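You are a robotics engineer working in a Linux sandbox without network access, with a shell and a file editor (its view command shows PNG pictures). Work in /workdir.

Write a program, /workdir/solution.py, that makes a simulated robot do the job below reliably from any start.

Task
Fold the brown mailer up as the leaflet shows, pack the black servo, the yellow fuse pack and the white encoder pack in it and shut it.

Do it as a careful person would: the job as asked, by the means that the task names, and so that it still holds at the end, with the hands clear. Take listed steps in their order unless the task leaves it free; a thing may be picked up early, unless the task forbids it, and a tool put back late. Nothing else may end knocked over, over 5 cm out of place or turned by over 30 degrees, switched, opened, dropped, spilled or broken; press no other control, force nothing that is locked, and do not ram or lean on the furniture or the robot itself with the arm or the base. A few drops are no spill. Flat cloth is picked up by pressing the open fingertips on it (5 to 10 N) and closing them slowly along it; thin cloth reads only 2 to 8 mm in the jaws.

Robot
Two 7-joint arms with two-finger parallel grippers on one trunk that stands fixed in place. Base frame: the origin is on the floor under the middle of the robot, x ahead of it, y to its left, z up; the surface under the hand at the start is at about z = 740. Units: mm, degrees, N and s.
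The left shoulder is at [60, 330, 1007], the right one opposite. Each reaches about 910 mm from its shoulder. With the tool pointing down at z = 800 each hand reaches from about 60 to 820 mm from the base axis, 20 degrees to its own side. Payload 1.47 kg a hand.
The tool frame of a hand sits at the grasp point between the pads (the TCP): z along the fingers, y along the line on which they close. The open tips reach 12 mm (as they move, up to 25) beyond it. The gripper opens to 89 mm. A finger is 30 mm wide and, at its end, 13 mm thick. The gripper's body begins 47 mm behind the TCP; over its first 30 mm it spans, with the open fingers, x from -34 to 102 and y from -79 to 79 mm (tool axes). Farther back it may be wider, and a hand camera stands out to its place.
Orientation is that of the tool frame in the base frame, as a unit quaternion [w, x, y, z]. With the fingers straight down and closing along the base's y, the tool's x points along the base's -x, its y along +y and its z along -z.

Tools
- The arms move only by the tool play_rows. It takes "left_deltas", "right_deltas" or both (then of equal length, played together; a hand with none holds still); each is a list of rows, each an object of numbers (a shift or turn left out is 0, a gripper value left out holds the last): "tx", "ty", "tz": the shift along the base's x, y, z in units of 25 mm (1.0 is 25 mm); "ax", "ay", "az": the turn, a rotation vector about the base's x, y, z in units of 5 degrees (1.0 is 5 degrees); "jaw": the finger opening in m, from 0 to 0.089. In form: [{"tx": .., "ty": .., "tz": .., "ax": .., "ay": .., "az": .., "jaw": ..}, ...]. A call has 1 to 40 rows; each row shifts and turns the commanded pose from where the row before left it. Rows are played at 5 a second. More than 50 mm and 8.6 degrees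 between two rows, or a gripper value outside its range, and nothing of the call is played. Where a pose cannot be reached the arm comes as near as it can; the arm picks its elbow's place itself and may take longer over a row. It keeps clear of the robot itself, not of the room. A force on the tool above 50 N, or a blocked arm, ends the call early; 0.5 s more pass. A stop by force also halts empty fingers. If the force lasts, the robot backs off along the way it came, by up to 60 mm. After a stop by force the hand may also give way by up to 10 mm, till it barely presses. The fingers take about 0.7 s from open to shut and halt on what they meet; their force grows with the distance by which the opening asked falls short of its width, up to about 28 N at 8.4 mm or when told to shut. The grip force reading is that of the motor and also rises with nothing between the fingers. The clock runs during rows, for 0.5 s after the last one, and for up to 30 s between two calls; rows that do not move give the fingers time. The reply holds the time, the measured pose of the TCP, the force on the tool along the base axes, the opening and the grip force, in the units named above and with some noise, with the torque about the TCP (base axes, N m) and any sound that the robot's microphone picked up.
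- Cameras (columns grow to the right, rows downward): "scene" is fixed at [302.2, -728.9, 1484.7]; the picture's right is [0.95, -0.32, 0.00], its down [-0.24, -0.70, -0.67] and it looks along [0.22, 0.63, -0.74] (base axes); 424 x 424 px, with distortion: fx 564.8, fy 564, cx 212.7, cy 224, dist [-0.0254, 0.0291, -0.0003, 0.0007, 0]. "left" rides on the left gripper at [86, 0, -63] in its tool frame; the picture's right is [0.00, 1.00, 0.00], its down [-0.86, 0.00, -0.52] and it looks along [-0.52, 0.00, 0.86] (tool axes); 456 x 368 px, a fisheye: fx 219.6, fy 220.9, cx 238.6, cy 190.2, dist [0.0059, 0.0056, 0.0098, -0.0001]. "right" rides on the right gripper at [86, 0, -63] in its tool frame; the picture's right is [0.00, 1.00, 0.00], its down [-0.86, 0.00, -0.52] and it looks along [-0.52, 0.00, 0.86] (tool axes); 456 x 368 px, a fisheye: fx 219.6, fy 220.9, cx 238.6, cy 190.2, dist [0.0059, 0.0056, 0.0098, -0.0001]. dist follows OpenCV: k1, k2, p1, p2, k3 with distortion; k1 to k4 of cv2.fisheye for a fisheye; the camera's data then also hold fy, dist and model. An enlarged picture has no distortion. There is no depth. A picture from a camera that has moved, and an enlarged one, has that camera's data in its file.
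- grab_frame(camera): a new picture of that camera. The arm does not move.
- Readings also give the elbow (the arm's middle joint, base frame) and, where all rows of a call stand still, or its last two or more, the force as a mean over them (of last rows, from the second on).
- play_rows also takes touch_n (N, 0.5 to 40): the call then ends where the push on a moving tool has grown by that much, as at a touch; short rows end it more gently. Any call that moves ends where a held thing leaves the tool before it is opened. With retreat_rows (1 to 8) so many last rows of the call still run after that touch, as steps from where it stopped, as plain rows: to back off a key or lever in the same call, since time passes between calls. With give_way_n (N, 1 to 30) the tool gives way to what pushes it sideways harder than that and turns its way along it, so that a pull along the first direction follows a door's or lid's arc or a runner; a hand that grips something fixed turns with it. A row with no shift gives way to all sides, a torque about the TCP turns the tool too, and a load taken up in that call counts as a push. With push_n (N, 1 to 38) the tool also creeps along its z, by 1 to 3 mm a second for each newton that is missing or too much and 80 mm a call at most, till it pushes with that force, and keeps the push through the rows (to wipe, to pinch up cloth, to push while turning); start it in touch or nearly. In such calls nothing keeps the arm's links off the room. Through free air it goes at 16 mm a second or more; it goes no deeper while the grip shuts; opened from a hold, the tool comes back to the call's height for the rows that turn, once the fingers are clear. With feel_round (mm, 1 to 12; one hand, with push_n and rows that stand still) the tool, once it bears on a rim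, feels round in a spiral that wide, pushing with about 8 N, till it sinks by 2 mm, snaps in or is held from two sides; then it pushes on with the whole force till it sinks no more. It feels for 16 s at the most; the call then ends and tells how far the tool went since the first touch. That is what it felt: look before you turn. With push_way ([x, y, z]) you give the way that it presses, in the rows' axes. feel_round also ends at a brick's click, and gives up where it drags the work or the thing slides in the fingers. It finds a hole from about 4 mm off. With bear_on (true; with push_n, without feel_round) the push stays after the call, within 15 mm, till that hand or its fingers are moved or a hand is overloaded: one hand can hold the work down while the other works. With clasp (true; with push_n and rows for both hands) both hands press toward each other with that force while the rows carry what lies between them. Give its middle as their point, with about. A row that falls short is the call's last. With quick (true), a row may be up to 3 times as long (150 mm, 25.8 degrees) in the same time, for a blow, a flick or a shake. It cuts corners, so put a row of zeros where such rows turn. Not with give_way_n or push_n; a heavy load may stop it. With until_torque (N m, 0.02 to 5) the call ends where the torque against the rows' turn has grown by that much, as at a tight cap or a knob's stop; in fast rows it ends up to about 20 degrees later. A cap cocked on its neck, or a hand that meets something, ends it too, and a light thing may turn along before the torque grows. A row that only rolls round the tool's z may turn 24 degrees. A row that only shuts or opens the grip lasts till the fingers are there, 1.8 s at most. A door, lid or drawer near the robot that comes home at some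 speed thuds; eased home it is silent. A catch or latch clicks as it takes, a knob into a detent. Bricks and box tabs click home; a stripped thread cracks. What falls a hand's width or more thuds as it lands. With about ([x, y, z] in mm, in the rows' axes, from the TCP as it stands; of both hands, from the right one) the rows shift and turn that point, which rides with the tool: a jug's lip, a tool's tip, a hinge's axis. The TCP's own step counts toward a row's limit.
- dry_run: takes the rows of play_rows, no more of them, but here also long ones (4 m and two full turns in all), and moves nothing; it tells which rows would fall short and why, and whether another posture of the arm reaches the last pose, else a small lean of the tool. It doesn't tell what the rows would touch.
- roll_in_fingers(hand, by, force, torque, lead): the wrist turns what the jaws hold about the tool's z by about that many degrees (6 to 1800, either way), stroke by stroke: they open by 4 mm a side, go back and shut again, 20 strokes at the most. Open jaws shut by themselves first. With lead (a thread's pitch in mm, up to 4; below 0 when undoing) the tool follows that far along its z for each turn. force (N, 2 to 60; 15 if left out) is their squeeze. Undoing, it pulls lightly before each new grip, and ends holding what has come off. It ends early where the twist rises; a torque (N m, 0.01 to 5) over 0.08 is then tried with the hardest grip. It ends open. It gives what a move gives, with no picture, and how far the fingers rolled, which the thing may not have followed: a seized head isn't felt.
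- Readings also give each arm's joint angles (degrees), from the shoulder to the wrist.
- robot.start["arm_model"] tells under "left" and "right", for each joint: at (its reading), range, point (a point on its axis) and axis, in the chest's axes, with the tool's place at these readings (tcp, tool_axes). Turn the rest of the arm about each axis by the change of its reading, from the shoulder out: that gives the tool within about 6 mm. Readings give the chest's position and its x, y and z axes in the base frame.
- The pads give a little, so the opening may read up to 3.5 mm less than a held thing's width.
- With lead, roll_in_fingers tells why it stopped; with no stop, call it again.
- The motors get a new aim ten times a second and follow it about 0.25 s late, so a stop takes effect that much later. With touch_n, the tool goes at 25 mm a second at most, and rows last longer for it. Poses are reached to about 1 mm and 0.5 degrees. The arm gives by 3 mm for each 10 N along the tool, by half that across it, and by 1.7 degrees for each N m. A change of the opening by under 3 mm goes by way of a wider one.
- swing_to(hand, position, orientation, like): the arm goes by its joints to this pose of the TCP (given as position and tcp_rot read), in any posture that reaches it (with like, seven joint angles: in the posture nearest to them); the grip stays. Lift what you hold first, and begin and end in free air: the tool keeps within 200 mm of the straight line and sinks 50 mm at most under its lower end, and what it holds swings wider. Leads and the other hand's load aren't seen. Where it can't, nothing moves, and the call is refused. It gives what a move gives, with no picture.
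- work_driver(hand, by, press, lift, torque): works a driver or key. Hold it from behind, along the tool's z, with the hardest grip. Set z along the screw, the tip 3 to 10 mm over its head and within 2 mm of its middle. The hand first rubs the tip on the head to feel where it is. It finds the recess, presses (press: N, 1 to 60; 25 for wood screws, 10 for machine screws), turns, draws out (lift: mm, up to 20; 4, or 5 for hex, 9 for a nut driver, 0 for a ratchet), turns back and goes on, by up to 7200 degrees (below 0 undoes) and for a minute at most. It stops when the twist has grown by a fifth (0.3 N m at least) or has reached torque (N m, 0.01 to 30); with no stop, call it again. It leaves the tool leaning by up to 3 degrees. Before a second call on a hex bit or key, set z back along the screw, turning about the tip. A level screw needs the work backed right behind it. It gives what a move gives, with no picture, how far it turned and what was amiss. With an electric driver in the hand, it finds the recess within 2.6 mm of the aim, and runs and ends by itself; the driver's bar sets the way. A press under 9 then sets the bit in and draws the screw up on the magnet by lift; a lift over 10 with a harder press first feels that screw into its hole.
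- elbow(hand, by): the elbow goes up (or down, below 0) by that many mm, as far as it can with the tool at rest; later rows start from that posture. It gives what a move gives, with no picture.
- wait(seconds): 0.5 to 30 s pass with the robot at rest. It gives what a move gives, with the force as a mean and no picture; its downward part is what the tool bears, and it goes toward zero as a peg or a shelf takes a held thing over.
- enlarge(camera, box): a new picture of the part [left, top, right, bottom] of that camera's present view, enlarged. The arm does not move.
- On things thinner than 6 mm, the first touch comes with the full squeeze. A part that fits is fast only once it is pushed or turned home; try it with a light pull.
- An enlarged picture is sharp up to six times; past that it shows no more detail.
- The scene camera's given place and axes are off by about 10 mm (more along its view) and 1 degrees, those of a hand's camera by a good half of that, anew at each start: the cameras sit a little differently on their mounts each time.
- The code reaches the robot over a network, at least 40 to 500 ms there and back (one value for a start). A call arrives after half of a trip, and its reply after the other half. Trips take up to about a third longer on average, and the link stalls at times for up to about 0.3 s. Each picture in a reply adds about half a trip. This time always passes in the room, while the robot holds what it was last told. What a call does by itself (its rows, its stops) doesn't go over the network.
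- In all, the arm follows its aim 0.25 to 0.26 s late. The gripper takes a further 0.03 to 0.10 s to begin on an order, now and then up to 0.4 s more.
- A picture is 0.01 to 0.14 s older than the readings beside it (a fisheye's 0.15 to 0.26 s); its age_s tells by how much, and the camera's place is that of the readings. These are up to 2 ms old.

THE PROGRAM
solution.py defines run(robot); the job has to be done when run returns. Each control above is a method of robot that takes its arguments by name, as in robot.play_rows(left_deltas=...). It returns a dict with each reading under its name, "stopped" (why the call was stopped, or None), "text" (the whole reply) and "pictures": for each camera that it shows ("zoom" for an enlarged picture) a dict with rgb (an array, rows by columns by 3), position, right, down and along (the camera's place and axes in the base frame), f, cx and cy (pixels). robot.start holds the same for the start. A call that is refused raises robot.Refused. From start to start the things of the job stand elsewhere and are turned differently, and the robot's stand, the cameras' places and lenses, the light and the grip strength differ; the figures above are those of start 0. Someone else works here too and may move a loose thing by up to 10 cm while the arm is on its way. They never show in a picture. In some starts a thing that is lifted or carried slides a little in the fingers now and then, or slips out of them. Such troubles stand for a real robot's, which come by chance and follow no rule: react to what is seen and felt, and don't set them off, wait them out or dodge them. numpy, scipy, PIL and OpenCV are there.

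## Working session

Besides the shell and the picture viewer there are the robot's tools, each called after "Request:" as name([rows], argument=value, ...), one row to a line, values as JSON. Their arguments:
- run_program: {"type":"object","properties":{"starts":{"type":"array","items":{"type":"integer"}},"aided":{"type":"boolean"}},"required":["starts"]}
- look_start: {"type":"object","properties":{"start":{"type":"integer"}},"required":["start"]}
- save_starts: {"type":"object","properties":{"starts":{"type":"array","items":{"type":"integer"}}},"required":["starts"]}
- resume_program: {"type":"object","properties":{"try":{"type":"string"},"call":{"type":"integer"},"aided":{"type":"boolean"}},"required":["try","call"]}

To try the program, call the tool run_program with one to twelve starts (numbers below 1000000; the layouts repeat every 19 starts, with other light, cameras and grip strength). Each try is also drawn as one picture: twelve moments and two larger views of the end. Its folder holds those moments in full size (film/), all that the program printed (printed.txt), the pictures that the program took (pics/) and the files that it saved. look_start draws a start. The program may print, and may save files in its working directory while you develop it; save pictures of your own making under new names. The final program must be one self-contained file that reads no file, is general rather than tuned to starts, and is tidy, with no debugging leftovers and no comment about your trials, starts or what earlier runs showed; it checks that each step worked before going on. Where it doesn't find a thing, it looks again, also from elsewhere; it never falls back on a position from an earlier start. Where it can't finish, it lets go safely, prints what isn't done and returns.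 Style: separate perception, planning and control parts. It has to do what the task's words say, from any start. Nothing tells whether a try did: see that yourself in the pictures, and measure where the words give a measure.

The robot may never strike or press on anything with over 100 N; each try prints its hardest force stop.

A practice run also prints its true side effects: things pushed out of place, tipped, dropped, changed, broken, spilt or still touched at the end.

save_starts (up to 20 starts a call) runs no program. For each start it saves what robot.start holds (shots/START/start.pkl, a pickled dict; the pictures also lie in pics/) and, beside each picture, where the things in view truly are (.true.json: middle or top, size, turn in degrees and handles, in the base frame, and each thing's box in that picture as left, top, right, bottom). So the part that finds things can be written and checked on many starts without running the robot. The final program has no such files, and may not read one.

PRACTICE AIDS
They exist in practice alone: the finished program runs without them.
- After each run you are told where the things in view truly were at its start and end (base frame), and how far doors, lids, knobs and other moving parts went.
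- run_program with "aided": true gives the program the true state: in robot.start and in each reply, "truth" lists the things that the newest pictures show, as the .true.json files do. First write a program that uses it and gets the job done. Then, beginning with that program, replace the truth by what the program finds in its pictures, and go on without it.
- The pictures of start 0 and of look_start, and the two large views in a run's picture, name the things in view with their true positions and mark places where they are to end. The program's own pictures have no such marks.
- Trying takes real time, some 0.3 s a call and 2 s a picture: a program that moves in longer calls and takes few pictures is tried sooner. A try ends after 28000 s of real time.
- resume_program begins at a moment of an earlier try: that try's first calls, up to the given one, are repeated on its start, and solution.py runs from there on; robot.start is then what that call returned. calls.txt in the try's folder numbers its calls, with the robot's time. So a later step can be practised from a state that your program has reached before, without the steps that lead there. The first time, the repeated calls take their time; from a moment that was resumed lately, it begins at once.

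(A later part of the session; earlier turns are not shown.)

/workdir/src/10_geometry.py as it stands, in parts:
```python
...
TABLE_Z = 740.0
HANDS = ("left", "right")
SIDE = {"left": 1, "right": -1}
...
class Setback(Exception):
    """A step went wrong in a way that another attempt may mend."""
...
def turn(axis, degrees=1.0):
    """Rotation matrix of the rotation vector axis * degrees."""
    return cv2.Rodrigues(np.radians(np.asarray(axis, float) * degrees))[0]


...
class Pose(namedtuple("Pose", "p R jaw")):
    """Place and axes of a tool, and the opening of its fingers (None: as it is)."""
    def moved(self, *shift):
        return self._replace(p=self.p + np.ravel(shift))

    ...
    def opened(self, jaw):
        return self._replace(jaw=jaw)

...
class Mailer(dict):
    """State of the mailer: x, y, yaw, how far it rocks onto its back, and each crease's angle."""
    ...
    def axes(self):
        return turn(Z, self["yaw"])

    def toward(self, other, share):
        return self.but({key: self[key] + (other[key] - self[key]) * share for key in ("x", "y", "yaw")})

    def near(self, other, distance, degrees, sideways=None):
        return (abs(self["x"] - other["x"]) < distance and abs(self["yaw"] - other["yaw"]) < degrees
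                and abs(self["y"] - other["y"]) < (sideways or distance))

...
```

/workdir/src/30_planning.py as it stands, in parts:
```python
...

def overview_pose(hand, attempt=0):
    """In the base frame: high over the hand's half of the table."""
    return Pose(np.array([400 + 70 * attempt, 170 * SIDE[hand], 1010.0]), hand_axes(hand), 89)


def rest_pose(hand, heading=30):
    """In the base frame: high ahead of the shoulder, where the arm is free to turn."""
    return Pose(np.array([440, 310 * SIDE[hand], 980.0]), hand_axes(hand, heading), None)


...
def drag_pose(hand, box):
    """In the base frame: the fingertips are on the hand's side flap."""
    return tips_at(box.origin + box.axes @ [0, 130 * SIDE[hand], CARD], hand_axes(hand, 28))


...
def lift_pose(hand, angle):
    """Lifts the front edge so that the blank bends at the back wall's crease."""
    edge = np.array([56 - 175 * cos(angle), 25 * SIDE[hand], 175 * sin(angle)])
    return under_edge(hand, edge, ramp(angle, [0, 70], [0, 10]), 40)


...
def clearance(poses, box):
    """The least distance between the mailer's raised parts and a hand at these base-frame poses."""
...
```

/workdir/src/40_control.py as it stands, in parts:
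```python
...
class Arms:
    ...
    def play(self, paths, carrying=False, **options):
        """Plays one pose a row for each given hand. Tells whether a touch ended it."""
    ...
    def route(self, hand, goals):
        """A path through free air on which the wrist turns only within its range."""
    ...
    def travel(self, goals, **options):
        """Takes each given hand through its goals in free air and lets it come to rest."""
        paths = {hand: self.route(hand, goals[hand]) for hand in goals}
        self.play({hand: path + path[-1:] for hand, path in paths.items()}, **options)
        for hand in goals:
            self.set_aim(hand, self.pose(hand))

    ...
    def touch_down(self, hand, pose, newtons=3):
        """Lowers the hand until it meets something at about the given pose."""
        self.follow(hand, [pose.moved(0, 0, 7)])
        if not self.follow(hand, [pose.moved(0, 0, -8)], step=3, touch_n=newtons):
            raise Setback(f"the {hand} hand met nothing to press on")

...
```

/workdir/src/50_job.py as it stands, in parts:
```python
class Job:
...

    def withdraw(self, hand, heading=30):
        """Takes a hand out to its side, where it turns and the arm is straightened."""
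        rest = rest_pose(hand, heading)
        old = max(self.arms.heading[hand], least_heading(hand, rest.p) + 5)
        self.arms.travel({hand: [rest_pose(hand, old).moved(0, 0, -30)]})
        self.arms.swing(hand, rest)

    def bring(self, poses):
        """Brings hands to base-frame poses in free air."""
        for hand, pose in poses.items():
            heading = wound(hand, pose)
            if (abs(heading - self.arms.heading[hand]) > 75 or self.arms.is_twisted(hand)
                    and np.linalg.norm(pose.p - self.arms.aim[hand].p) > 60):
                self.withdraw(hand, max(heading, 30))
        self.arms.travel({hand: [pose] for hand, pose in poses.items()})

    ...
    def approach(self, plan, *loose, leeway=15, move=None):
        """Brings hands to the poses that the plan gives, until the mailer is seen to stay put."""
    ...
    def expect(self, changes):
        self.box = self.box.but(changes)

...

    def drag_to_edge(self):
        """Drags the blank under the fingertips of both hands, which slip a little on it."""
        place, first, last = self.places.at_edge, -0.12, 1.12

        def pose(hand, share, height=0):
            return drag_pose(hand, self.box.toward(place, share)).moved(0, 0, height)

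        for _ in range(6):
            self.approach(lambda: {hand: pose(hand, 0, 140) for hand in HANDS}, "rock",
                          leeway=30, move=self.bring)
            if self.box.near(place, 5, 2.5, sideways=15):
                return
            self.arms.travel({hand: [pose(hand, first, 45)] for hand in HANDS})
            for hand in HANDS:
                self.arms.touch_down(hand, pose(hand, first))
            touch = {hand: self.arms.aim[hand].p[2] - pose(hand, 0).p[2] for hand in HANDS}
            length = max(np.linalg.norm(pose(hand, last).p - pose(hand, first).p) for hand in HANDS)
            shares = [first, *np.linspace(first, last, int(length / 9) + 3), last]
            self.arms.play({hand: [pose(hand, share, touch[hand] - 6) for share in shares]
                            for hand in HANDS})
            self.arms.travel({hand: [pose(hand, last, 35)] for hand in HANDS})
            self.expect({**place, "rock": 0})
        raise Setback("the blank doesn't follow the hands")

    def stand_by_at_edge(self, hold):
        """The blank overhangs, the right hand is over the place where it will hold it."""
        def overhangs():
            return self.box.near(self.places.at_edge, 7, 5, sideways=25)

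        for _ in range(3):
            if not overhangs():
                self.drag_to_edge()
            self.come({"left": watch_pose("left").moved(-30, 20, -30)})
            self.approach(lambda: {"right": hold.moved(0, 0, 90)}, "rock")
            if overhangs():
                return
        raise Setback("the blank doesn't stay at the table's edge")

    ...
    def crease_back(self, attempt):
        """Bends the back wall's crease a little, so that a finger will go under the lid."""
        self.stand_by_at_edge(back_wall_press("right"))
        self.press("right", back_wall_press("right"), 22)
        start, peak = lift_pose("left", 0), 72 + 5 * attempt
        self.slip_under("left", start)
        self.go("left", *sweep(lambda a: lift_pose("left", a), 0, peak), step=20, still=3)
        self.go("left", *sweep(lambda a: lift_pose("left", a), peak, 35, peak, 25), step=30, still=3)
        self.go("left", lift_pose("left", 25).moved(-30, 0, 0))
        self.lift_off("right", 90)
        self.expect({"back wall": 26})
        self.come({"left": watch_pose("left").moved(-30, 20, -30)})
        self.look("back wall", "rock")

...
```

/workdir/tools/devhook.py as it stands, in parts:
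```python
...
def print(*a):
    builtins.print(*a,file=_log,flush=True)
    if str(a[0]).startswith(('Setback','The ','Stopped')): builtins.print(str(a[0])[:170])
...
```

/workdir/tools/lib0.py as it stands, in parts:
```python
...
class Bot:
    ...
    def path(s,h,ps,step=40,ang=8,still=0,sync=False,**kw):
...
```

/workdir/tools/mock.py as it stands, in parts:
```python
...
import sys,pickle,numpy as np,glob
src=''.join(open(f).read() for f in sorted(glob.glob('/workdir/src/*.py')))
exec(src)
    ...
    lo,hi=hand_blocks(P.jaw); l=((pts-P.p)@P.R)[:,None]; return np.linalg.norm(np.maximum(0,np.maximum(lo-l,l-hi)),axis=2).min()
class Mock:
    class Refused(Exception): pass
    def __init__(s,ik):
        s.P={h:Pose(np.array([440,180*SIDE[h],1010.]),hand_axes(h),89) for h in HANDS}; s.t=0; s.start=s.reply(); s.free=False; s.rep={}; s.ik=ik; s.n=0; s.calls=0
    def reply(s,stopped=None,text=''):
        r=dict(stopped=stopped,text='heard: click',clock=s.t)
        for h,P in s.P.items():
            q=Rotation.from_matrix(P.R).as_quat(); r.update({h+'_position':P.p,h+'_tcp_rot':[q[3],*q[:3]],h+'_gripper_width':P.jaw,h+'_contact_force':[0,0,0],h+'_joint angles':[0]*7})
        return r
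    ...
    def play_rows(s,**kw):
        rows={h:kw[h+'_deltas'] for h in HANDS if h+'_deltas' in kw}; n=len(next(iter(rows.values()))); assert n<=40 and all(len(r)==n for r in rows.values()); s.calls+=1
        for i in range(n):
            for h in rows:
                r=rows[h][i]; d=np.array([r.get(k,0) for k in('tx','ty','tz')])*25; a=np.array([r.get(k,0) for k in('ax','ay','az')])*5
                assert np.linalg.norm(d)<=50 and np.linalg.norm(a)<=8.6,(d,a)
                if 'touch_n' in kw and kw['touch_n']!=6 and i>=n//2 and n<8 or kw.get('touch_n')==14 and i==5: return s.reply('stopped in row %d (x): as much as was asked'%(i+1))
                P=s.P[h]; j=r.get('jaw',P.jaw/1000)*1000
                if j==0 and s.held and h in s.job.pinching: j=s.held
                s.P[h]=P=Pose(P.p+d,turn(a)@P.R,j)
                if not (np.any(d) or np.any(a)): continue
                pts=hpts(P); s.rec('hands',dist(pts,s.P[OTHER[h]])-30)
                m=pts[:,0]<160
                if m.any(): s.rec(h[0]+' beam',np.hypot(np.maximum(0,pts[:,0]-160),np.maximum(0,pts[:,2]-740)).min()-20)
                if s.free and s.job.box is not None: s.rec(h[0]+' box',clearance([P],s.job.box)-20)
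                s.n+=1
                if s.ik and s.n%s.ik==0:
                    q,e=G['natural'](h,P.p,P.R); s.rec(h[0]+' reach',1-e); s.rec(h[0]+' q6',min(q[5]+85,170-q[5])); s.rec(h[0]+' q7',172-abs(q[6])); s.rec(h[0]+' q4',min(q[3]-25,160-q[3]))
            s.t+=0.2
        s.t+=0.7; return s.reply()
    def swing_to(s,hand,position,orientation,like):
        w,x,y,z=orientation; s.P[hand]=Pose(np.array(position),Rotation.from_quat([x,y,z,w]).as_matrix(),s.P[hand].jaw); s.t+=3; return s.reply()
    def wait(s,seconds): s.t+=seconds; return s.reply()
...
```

Request:
resume_program(try="052_start2", call=45, aided=true)

```text
start 2: the program ran to its end; ended at 91 s after 29 calls; force stops 0; side effects: none; picture: runs/053_start2/film.png
truly, at the start (base frame, mm): brown mailer middle [370.0, 71.0, 741.0], turned -95.0 degrees; black servo middle [630.0, 319.0, 750.0], turned 90.0 degrees; brown mailer inside top [374.0, 71.0, 743.0], turned -95.0 degrees; yellow fuse pack middle [548.0, 302.0, 748.0], turned 38.0 degrees; white encoder pack middle [505.0, -306.0, 749.0], turned -89.0 degrees; brown mailer right back ear middle [446.0, -46.0, 741.0], turned to 0.0 degrees (shut 90.0, open 0.0); brown mailer right inner wall middle [352.0, -117.0, 741.0], turned to 0.0 degrees (shut 90.0, open 0.0); brown mailer right wall top middle [355.0, -83.0, 741.0], turned to 0.0 degrees (shut 90.0, open 0.0); brown mailer right outer wall middle [358.0, -48.0, 741.0], turned to -0.0 degrees (shut 90.0, open 0.0); brown mailer right lid wing middle [534.0, -45.0, 741.0], turned to 0.0 degrees (shut 90.0, open 0.0); brown mailer left inner wall middle [387.0, 260.0, 741.0], turned to 0.0 degrees (shut 90.0, open 0.0); brown mailer left wall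 top middle [384.0, 226.0, 741.0], turned to 0.0 degrees (shut 90.0, open 0.0); brown mailer back wall middle [458.0, 63.0, 741.0], turned to -0.0 degrees (shut 90.0, open 0.0); brown mailer right front ear middle [273.0, -30.0, 741.0], turned to -0.0 degrees (shut 90.0, open 0.0); brown mailer lid middle [543.0, 55.0, 741.0], turned to -0.0 degrees (shut 90.0, open 0.0); brown mailer left back ear middle [466.0, 173.0, 741.0], turned to 0.0 degrees (shut 90.0, open 0.0)
truly, at the end (base frame, mm): brown mailer middle [408.0, -17.0, 771.0], turned -100.0 degrees; black servo middle [630.0, 319.0, 750.0], turned 90.0 degrees; brown mailer inside top [412.0, -18.0, 771.0], turned -100.0 degrees; yellow fuse pack middle [548.0, 302.0, 748.0], turned 38.0 degrees; white encoder pack middle [505.0, -306.0, 749.0], turned -89.0 degrees; brown mailer back wall middle [487.0, -31.0, 742.0], turned to 31.1 degrees (shut 90.0, open 0.0); brown mailer left front ear middle [354.0, 104.0, 817.0], turned to 0.1 degrees (shut 90.0, open 0.0); brown mailer right back ear middle [466.0, -139.0, 742.0], turned to 0.1 degrees (shut 90.0, open 0.0); brown mailer right outer wall middle [387.0, -136.0, 772.0], turned to 0.5 degrees (shut 90.0, open 0.0); brown mailer front wall middle [335.0, -5.0, 818.0], turned to 1.3 degrees (shut 90.0, open 0.0); brown mailer lid middle [572.0, -46.0, 742.0], turned to 0.4 degrees (shut 90.0, open 0.0); brown mailer right wall top middle [382.0, -170.0, 772.0], turned to 0.5 degrees (shut 90.0, open 0.0); brown mailer right lid wing middle [555.0, -145.0, 742.0], turned to 0.3 degrees (shut 90.0, open 0.0); brown mailer right front ear middle [317.0, -113.0, 817.0], turned to 0.1 degrees (shut 90.0, open 0.0); brown mailer left back ear middle [504.0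, 77.0, 742.0], turned to 0.1 degrees (shut 90.0, open 0.0); brown mailer left outer wall middle [429.0, 101.0, 772.0], turned to 0.3 degrees (shut 90.0, open 0.0)
truly, parts that move: brown mailer right back ear turns from 90 (shut) to 0 (open) degrees: 0 at the start, 0 to 0.1 on the way, 0.1 at the end; brown mailer right inner wall turns from 90 (shut) to 0 (open) degrees: 0 at the start, 0 to 0 on the way, -0 at the end; brown mailer right wall top turns from 90 (shut) to 0 (open) degrees: 0 at the start, 0 to 0.5 on the way, 0.5 at the end; brown mailer right outer wall turns from 90 (shut) to 0 (open) degrees: -0 at the start, -0 to 1 on the way, 0.5 at the end; brown mailer right lid wing turns from 90 (shut) to 0 (open) degrees: 0 at the start, 0 to 0.3 on the way, 0.3 at the end; brown mailer left inner wall turns from 90 (shut) to 0 (open) degrees: 0 at the start, 0 to 0 on the way, -0 at the end; brown mailer left wall top turns from 90 (shut) to 0 (open) degrees: 0 at the start, 0 to 1 on the way, 0.9 at the end; brown mailer back wall turns from 90 (shut) to 0 (open) degrees: -0 at the start, -0 to 72.1 on the way, 31.1 at the end
```

```bash
cd /workdir && cat runs/053_start2/log.txt | cut -c1-170
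```

```text
s [0. 0. 0.] [-0. -0. -0.] [-1.  0. 22.] [ 16  21  49 144 -74  34 -51] (381.3,-40.6,0.6) 
12 [ 0.  1. -1.] [-0.  1. -1.] [-1. -1. 22.] [ 19  12  52 147 -76  39 -43] (381.0,-40.4,0.6) bw=10 fw=3 r=1
24 [-0. -1. -0.] [-2.  0. -1.] [-0.  1. 22.] [ 16   1  53 149 -66  33 -52] (380.9,-40.4,0.5) bw=21 fw=5 r=2
36 [-1. -1. -0.] [-3. -0. -1.] [-0. -0. 22.] [ 16  -8  50 151 -54  27 -64] (380.5,-40.5,0.6) bw=33 fw=6 r=3
48 [-1.  1. -0.] [-2.  0. -2.] [-2. -1. 24.] [ 18 -12  44 151 -46  24 -75] (380.4,-40.6,0.6) bw=45 fw=6 r=4
56 [-1. -1.  0.] [-1. -1. -2.] [-2. -0. 23.] [ 18 -13  40 150 -43  22 -80] (380.7,-40.7,0.6) bw=54 fw=5 r=5
   ! t74 [] [[-1.0, -1.0, 0.0], [-3.0, 0.0, 24.0]]
64 [-1.  0. -0.] [-1. -1.  0.] [-3.  0. 24.] [ 18 -12  37 148 -41  21 -85] (380.5,-40.4,0.5) bw=63 fw=5 r=6
72 [-1.  0.  0.] [-1.  0. -1.] [-1. -0. 23.] [ 17 -11  35 147 -41  20 -88] (380.6,-40.5,0.6) bw=71 fw=5 r=7
35 [-1. -0. -1.] [-0.  0. -0.] [-1.  0. 22.] [ 16  -7  50 151 -55  27 -62] (380.7,-40.5,0.5) bw=33 fw=2 r=3
72 [-1. -0. -1.] [-1.  1. -1.] [-1.  0. 23.] [ 17 -11  34 147 -42  20 -87] (380.5,-40.5,0.6) bw=72 fw=3 Row
25 [-0.  0. -0.] [ 0. -0.  0.] [-2. -0. 23.] [ 12   0  57 150 -65  32 -53] (380.6,-40.5,0.6) bw=31 fw=1 Row
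out [ 1.  1. -0.] [ 0.  1. -0.] [-1.  0. 22.] [ 15  -3  59 151 -60  32 -52] (380.7,-40.5,0.5) bw=31 fw=1 Row
lift [ 1.  1. -1.] [0. 0. 0.] [ 0. -0. -0.] [ 15  -3  59 151 -60  32 -52] (379.1,-42.0,1.0) fw=1 bw=30 Row
   swing left [29, -17, -24, 136, -8, 60, -156] [6, -18, -2, 133, -1, 65, -146] 1.3s
watch [0. 0. 0.] [ 1.  0. -0.] [ 0. -0.  0.] [  27  -34   23  160    8   46 -138] (399.1,-15.9,-9.9) bw=31 fw=1 r=
```

```bash
cd /workdir && python3 - <<'EOF'
def sub(f,a,b):
    s=open(f).read(); assert s.count(a)==1,(f,a,s.count(a)); open(f,'w').write(s.replace(a,b))
C='src/40_control.py'; J='src/50_job.py'
sub(J,'''    def withdraw(self''','''    def clear_way(self, hand, pose):
        """Goals that take a hand to a base-frame pose, over the mailer if need be."""
        start = self.arms.aim[hand].opened(None)
        ways = [[pose]] + [[at_least_high(start, height), at_least_high(pose, height), pose]
                           for height in (170, 230, 290)]
        if self.box is None:
            return ways[0]
        return max(ways, key=lambda way: min(clearance(self.arms.route(hand, way), self.box), 20) // 4)

    def withdraw(self''')
sub(J,"self.arms.travel({hand: [rest_pose(hand, old).moved(0, 0, -30)]})","self.arms.travel({hand: self.clear_way(hand, rest_pose(hand, old))})")
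sub(J,"self.arms.travel({hand: [pose] for hand, pose in poses.items()})","self.arms.travel({hand: self.clear_way(hand, pose) for hand, pose in poses.items()})")
sub(J,'''lift_pose("left", 25).moved(-30, 0, 0))''','''lift_pose("left", 25).moved(-30, 0, 0), lift_pose("left", 25).moved(-40, 0, 90))''')
sub('src/30_planning.py','''def overview_pose(''','''def at_least_high(pose, height):
    """In the base frame: the pose, raised to a height over the table if it is lower."""
    return pose.moved(0, 0, max(0, TABLE_Z + height - pose.p[2]))


def overview_pose(''')
s=open(J).read()
a=s.index("    def drag_to_edge("); b=s.index("    def stand_by_at_edge")
s=s[:a]+'''    def drag_to_edge(self):
        """Drags the blank under the fingertips of both hands, which slip on it by a few mm."""
        place = self.places.at_edge

        def pose(hand, share, height=0):
            return drag_pose(hand, self.box.toward(place, share)).moved(0, 0, height)

        for _ in range(7):
            self.approach(lambda: {hand: pose(hand, 0, 140) for hand in HANDS}, "rock",
                          leeway=30, move=self.bring)
            if self.box.near(place, 5, 3, sideways=15):
                return
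            length = max(np.linalg.norm(pose(hand, 1).p - pose(hand, 0).p) for hand in HANDS)
            slip = min(0.5, 0.08 + 3 / length)
            self.arms.travel({hand: [pose(hand, -slip, 45)] for hand in HANDS})
            for hand in HANDS:
                self.arms.touch_down(hand, pose(hand, -slip))
            touch = {hand: self.arms.aim[hand].p[2] - pose(hand, 0).p[2] for hand in HANDS}
            shares = [-slip, *np.linspace(-slip, 1 + slip, int(length / 9) + 3), 1 + slip]
            self.arms.play({hand: [pose(hand, share, touch[hand] - 8) for share in shares]
                            for hand in HANDS})
            self.arms.travel({hand: [pose(hand, 1 + slip, 35)] for hand in HANDS})
            self.expect({**place, "rock": 0})
        raise Setback("the blank doesn't follow the hands")

'''+s[b:]
open(J,'w').write(s)
sub('tools/mock.py',"h+'_joint angles':[0]*7}","h+'_joint angles':[0,0,TW*(h in getattr(s,'tw',())),0,0,0,0]}")
sub('tools/mock.py',"class Mock:","import os; TW=int(os.environ.get('TW',0))\nclass Mock:")
sub('tools/mock.py',"        for i in range(n):\n","        s.tw=set(getattr(s,'tw',()))|set(rows)\n        for i in range(n):\n")
sub('tools/mock.py',"s.t+=3; return","s.t+=3; s.tw=set(getattr(s,'tw',()))-{hand}; return")
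EOF
TW=90 python3 tools/mock.py 0 0 7 15 18 2>&1 | cut -c1-150
```

```text
== layout 0
   put black servo [560. 280. 769.]
   put yellow fuse pack [460. 320. 769.]
   put white encoder pack [ 560. -340.  769.]
The mailer is folded, packed and shut.
edge 228 at [(326, -80), (408, -20), (470, -20)] t 795 calls 309 pics 89
  crease the back wall         l beam     -10  self.slip_under("left", start)
  raise the front wall         hands      -16  self.go(hand, *sweep(pose, 130, peak), step=2.5, still=3)
  raise the front wall         l beam     -11  self.slip_under(hand, pose(first))
== layout 7
   put black servo [578. 300. 769.]
The mailer is folded, packed and shut.
edge 428 at [(526, -20), (526, -20), (508, -20)] t 708 calls 271 pics 81
  raise the front wall         hands      -16  self.go(hand, *sweep(pose, 130, peak), step=2.5, still=3)
== layout 15
   put black servo [560. 260. 769.]
The mailer is folded, packed and shut.
edge 378 at [(476, -40), (476, -40), (470, -40)] t 708 calls 270 pics 81
  raise the front wall         hands      -16  self.go(hand, *sweep(pose, 130, peak), step=2.5, still=3)
== layout 18
   put black servo [560. 280. 769.]
   put yellow fuse pack [640. 200. 769.]
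The mailer is folded, packed and shut.
edge 330 at [(428, -20), (470, -20), (470, -20)] t 754 calls 292 pics 86
  raise the front wall         hands      -16  self.go(hand, *sweep(pose, 130, peak), step=2.5, still=3)
```

```bash
cd /workdir && cat > tools/ds.py <<'EOF'
"""dataset access + program source"""
import sys,glob,pickle,time,os,numpy as np,cv2
exec(''.join(open(f).read() for f in sorted(glob.glob('/workdir/src/*.py'))))
def load(f):
    d=pickle.load(open(f,'rb'))
    for v in d['views']:
        v['rgb']=cv2.imdecode(np.frombuffer(v['rgb'],np.uint8),1); v['poses']={k:Pose(*p) for k,p in v['poses'].items()}
    for k in ('prior','true','box'):
        if k in d: d[k]=Mailer(d[k])
    d['file']=f; return d
def files(run,kind='*'): return sorted(glob.glob(f'/workdir/runs/{run}/v*_{kind}.pkl'))
def sheet(path,ims,cols,scale=1,labels=None):
    ims=[cv2.resize(i,None,fx=scale,fy=scale,interpolation=cv2.INTER_AREA if scale<1 else cv2.INTER_LINEAR) for i in ims]
    h=max(i.shape[0] for i in ims); w=max(i.shape[1] for i in ims); o=np.zeros((h*-(-len(ims)//cols),w*cols,3),np.uint8)
    for k,i in enumerate(ims):
        if i.ndim==2: i=np.dstack([i]*3)
        i=np.ascontiguousarray(i)
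        if labels: cv2.putText(i,str(labels[k]),(3,13),0,0.45,(255,0,0),1)
        o[k//cols*h:k//cols*h+i.shape[0],k%cols*w:k%cols*w+i.shape[1]]=i
    cv2.imwrite(path,o[...,::-1])
EOF
python3 - <<'EOF'
exec(open('/workdir/tools/ds.py').read())
F=files('052_start7'); ims=[];L=[]
d=load(F[0]); print({k:(v if k not in('rgb','poses') else '') for k,v in d['views'][0].items()})
for f in F:
    d=load(f)
    if d['kind']=='blank': continue
    for v in d['views']: ims.append(v['rgb']); L.append(os.path.basename(f)[2:4]+v['hand'][0]+' '+','.join(x[:9] for x in d.get('loose',[])))
print(len(ims))
sheet('/tmp/a.png',ims[:42],7,0.6,L[:42]); sheet('/tmp/b.png',ims[42:],7,0.6,L[42:])
EOF
```

```text
{'position': array([ 312.4,  167.9, 1072.7]), 'right': array([ 0.0027,  1.    , -0.003 ]), 'down': array([ 8.571e-01, -7.000e-04,  5.152e-01]), 'along': array([ 0.5152, -0.004 , -0.8571]), 'f': 219.6, 'cx': 238.6, 'cy': 190.2, 'fy': 220.9, 'dist': array([ 0.0059,  0.0056,  0.0098, -0.0001]), 'model': 'fisheye', 'age_s': 0.198, 'rgb': '', 'hand': 'left', 'poses': ''}
83
```

View /tmp/a.png

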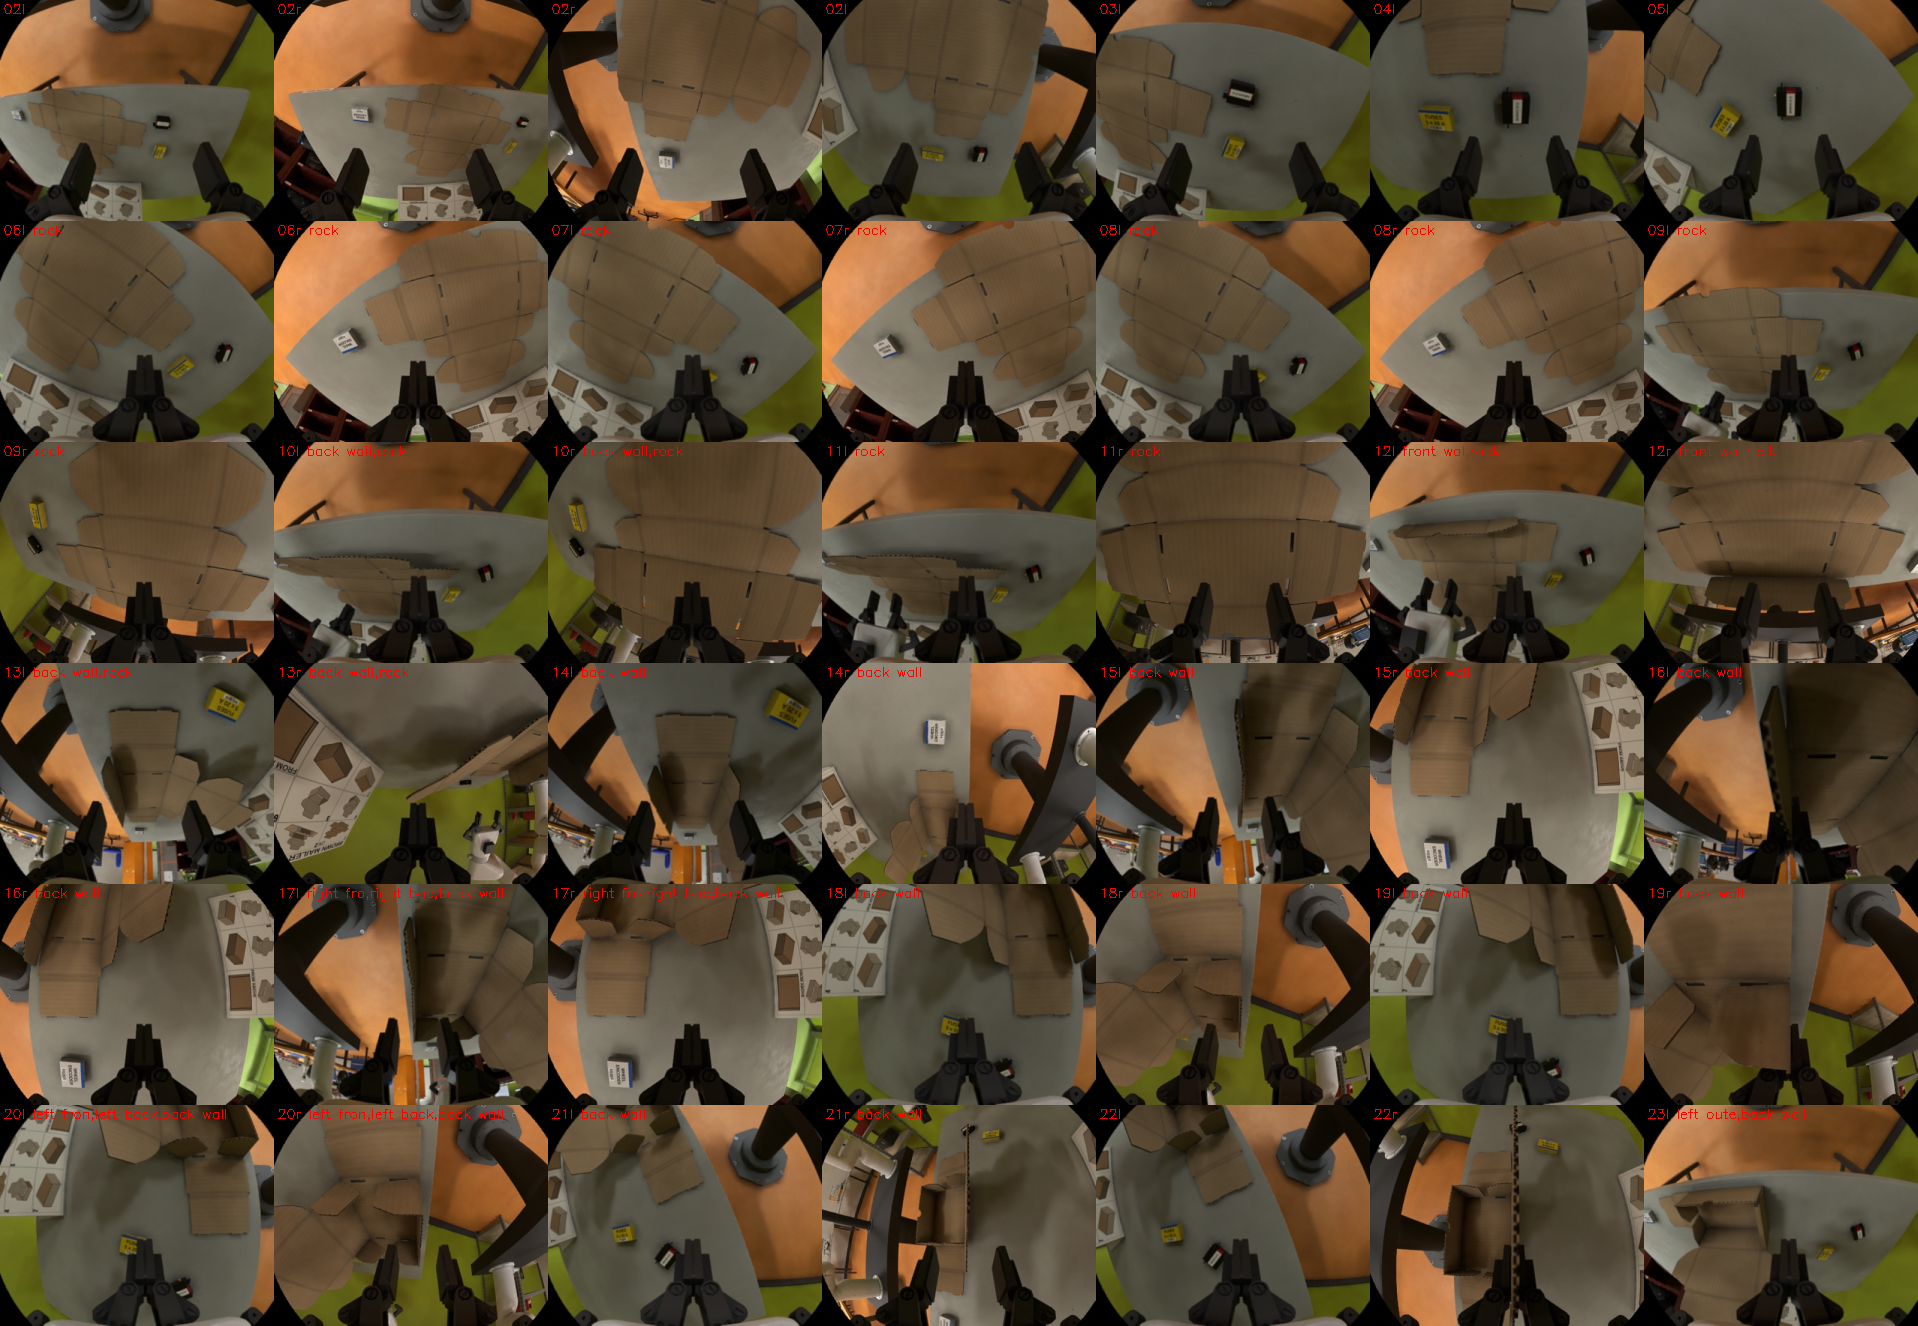

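View /tmp/b.png

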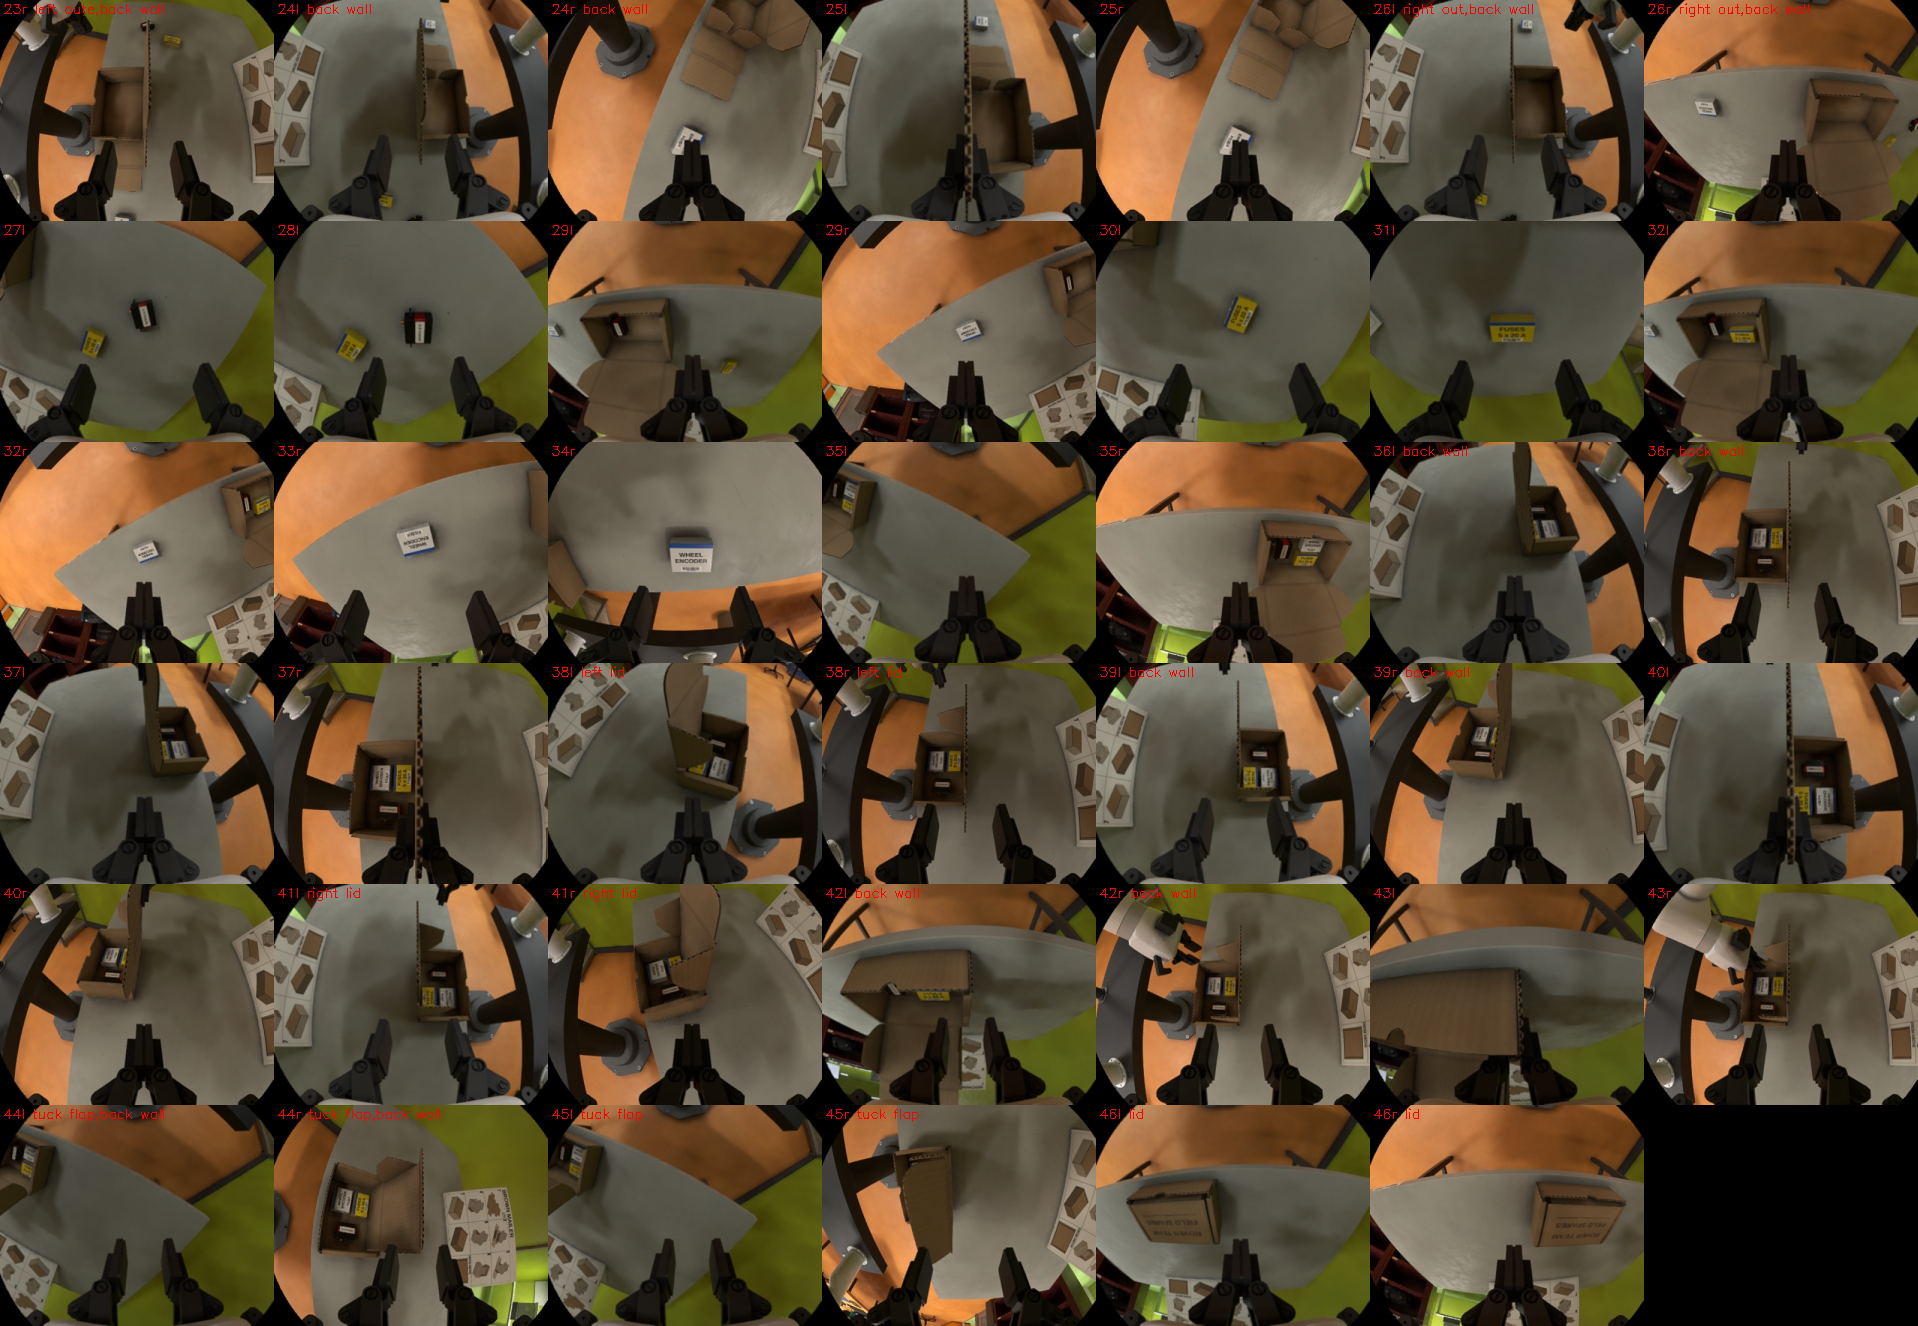

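```bash
cd /workdir && cat > /tmp/c1.py <<'EOF'
exec(open('/workdir/tools/ds.py').read())
def proj(v,P):
    q=(P-v['position'])@np.array([v['right'],v['down'],v['along']]).T; r=np.hypot(q[:,0],q[:,1]); th=np.arctan2(r,q[:,2]); k=v['dist']
    d=th*(1+th**2*(k[0]+th**2*(k[1]+th**2*(k[2]+th**2*k[3]))))/np.maximum(r,1e-9); return np.c_[v['f']*q[:,0]*d+v['cx'],v['fy']*q[:,1]*d+v['cy']]
def at(im,p): 
    p=p.round().astype(int); m=(p[:,0]>0)&(p[:,0]<456)&(p[:,1]>0)&(p[:,1]<230); return im[p[m,1],p[m,0]]
ims=[]
for run in ['052_start%d'%k for k in (2,3,7,8,15,16,18)]+['050_start1','050_start5','050_start11','048_start0']:
    d=load(files(run,'calib')[0]); b=d['true']; o=run
    for v in d['views'][2:]:
        L=np.log(cv2.GaussianBlur(v['rgb'].astype(np.float32),(0,0),1)+2); F=np.dstack([L[...,0]-L[...,1],L[...,1]-L[...,2],np.exp(L[...,1])])
        g=np.array([(u,w,0) for u in range(-100,220,10) for w in range(-60,61,10)])@b.axes.T+b.origin
        s=SIDE[v['hand']]; t=np.array([(u,w*s,0) for u in range(80,220,10) for w in range(160,300,10)])@b.axes.T+b.origin
        c,t=at(F,proj(v,g)),at(F,proj(v,t)); o+=' | T %s C-T %s'%(np.median(t,0).round(2),(np.median(c,0)-np.median(t,0)).round(2))
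    print(o)
for run,n in (('052_start7',(16,21,38)),('052_start3',(30,36,50)),('052_start15',(17,24,44))):
    for k in n:
        d=load(files(run)[k]); v=d['views'][0]
        L=np.log(cv2.GaussianBlur(v['rgb'].astype(np.float32),(0,0),1)+2)
        ims+=[v['rgb'],np.uint8(np.clip((L[...,0]-L[...,1])*350+60,0,255)),np.uint8(np.clip((L[...,1]-L[...,2])*250+60,0,255))]
sheet('/tmp/a.png',ims,6,0.65)
EOF
python3 /tmp/c1.py
```

```text
052_start2 | T [7.000e-02 1.700e-01 9.051e+01] C-T [ 0.17  0.21 -5.71] | T [5.000e-02 2.000e-01 7.443e+01] C-T [0.16 0.17 2.58]
052_start3 | T [3.0000e-02 1.9000e-01 1.1088e+02] C-T [  0.19   0.27 -36.74] | T [6.0000e-02 1.9000e-01 1.0918e+02] C-T [  0.18   0.2  -14.74]
052_start7 | T [7.0000e-02 1.5000e-01 1.0948e+02] C-T [  0.19   0.26 -35.84] | T [1.000e-02 1.700e-01 8.475e+01] C-T [  0.19   0.2  -14.77]
052_start8 | T [4.0000e-02 1.3000e-01 1.2937e+02] C-T [  0.18   0.24 -41.27] | T [6.000e-02 1.900e-01 1.017e+02] C-T [  0.19   0.23 -20.4 ]
052_start15 | T [4.0000e-02 1.0000e-01 1.4712e+02] C-T [  0.19   0.24 -39.8 ] | T [2.0000e-02 1.3000e-01 1.0401e+02] C-T [ 0.17  0.19 -4.74]
052_start16 | T [9.0000e-02 1.8000e-01 1.0568e+02] C-T [  0.16   0.24 -22.83] | T [ 0.09  0.22 76.4 ] C-T [  0.17   0.23 -11.49]
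052_start18 | T [-1.0000e-02  7.0000e-02  1.1382e+02] C-T [  0.2    0.26 -37.42] | T [ 0.11  0.19 83.4 ] C-T [ 0.15  0.19 -2.53]
050_start1 | T [5.0000e-02 1.5000e-01 1.1129e+02] C-T [  0.18   0.25 -31.97] | T [3.000e-02 1.700e-01 9.212e+01] C-T [ 0.18  0.19 -5.42]
050_start5 | T [4.0000e-02 1.4000e-01 1.2876e+02] C-T [  0.18   0.24 -36.31] | T [1.0000e-01 2.5000e-01 1.0934e+02] C-T [ 0.17  0.19 -2.67]
050_start11 | T [8.0000e-02 1.7000e-01 1.1115e+02] C-T [  0.18   0.25 -33.49] | T [5.000e-02 2.300e-01 9.205e+01] C-T [ 0.16  0.16 -3.1 ]
048_start0 | T [6.0000e-02 1.6000e-01 1.1269e+02] C-T [  0.19   0.26 -38.48] | T [1.0000e-02 1.6000e-01 1.0486e+02] C-T [  0.18   0.2  -14.42]
```

View /tmp/a.png

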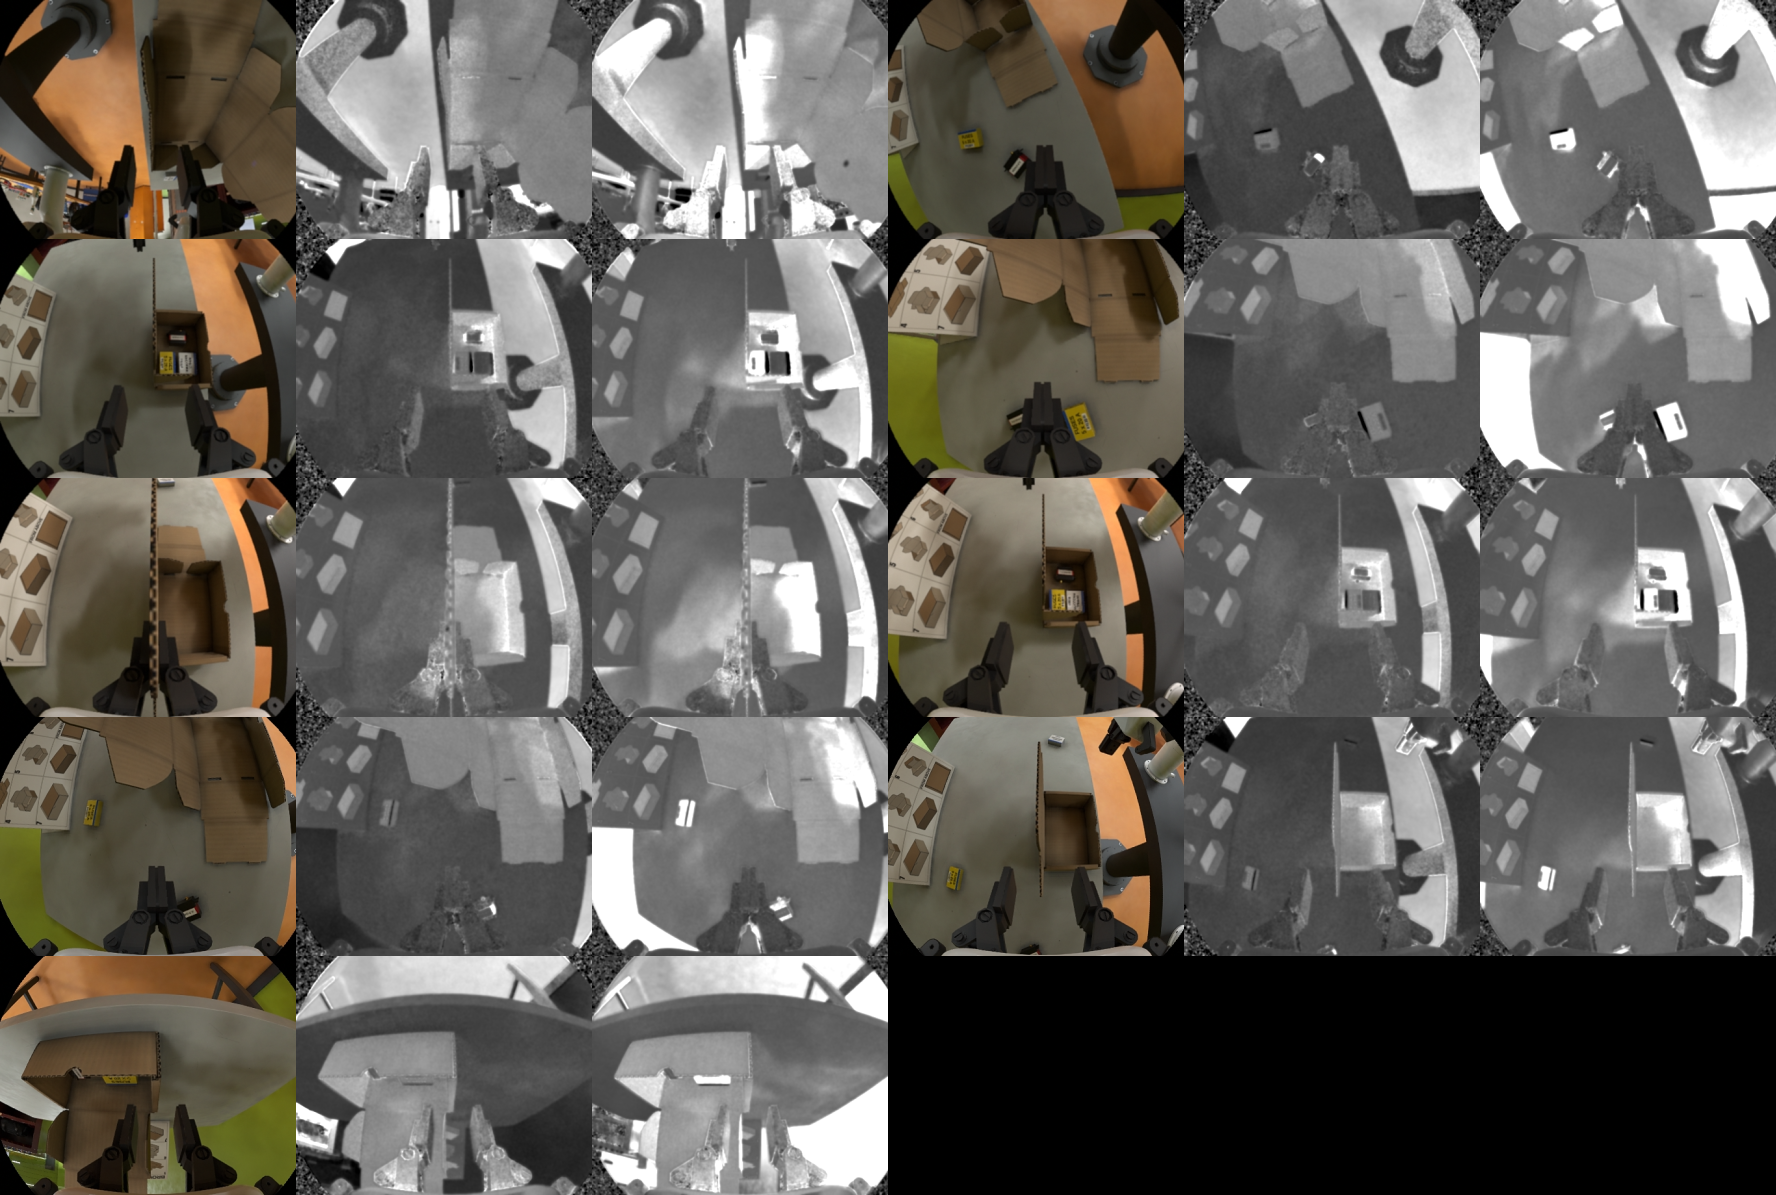

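```bash
cd /workdir && cat > /tmp/c2.py <<'EOF'
exec(open('/tmp/c1.py').read().split('ims=[]')[0])
ims=[];L=[]
for run in ('052_start7','052_start16','052_start15'):
    seen={}
    for f in files(run,'thing'):
        d=load(f); n=d['name']; seen[n]=seen.get(n,0)+1
        if seen[n]>2 or n not in d['T']: continue
        t=d['T'][n]; v=d['views'][0]; c=np.array(t['centre']); R=turn(Z,t['yaw']); h=c[2]*2-1480
        p=proj(v,np.array([c,c+R@[27,0,0]]))
        M=np.array([[3,0,135-3*p[0,0]],[0,3,135-3*p[0,1]]]); im=cv2.warpAffine(v['rgb'],M,(270,270),flags=cv2.INTER_CUBIC); im=np.uint8(255*(im/255)**0.7)
        cv2.line(im,(135,135),tuple((M@[*p[1],1]).astype(int).tolist()),(0,255,0),1); ims.append(im); L.append(n[:6]+str(t['size']))
sheet('/tmp/a.png',ims,6,1,L)
ims=[]
for run in ('052_start7','052_start15','050_start11'):
    d=load(files(run,'calib')[0]); xs,ys=np.meshgrid(np.arange(1000,100,-3.),np.arange(700,-700,-3.),indexing='ij'); P=np.c_[xs.ravel(),ys.ravel(),np.full(xs.size,740.)]
    for v in d['views'][1:]:
        p=proj(v,P).astype(np.float32).reshape(*xs.shape,2); ims.append(cv2.remap(v['rgb'],p[...,0],p[...,1],cv2.INTER_LINEAR))
sheet('/tmp/b.png',ims,3,1)
EOF
python3 /tmp/c2.py
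```

```text
(no output)
```

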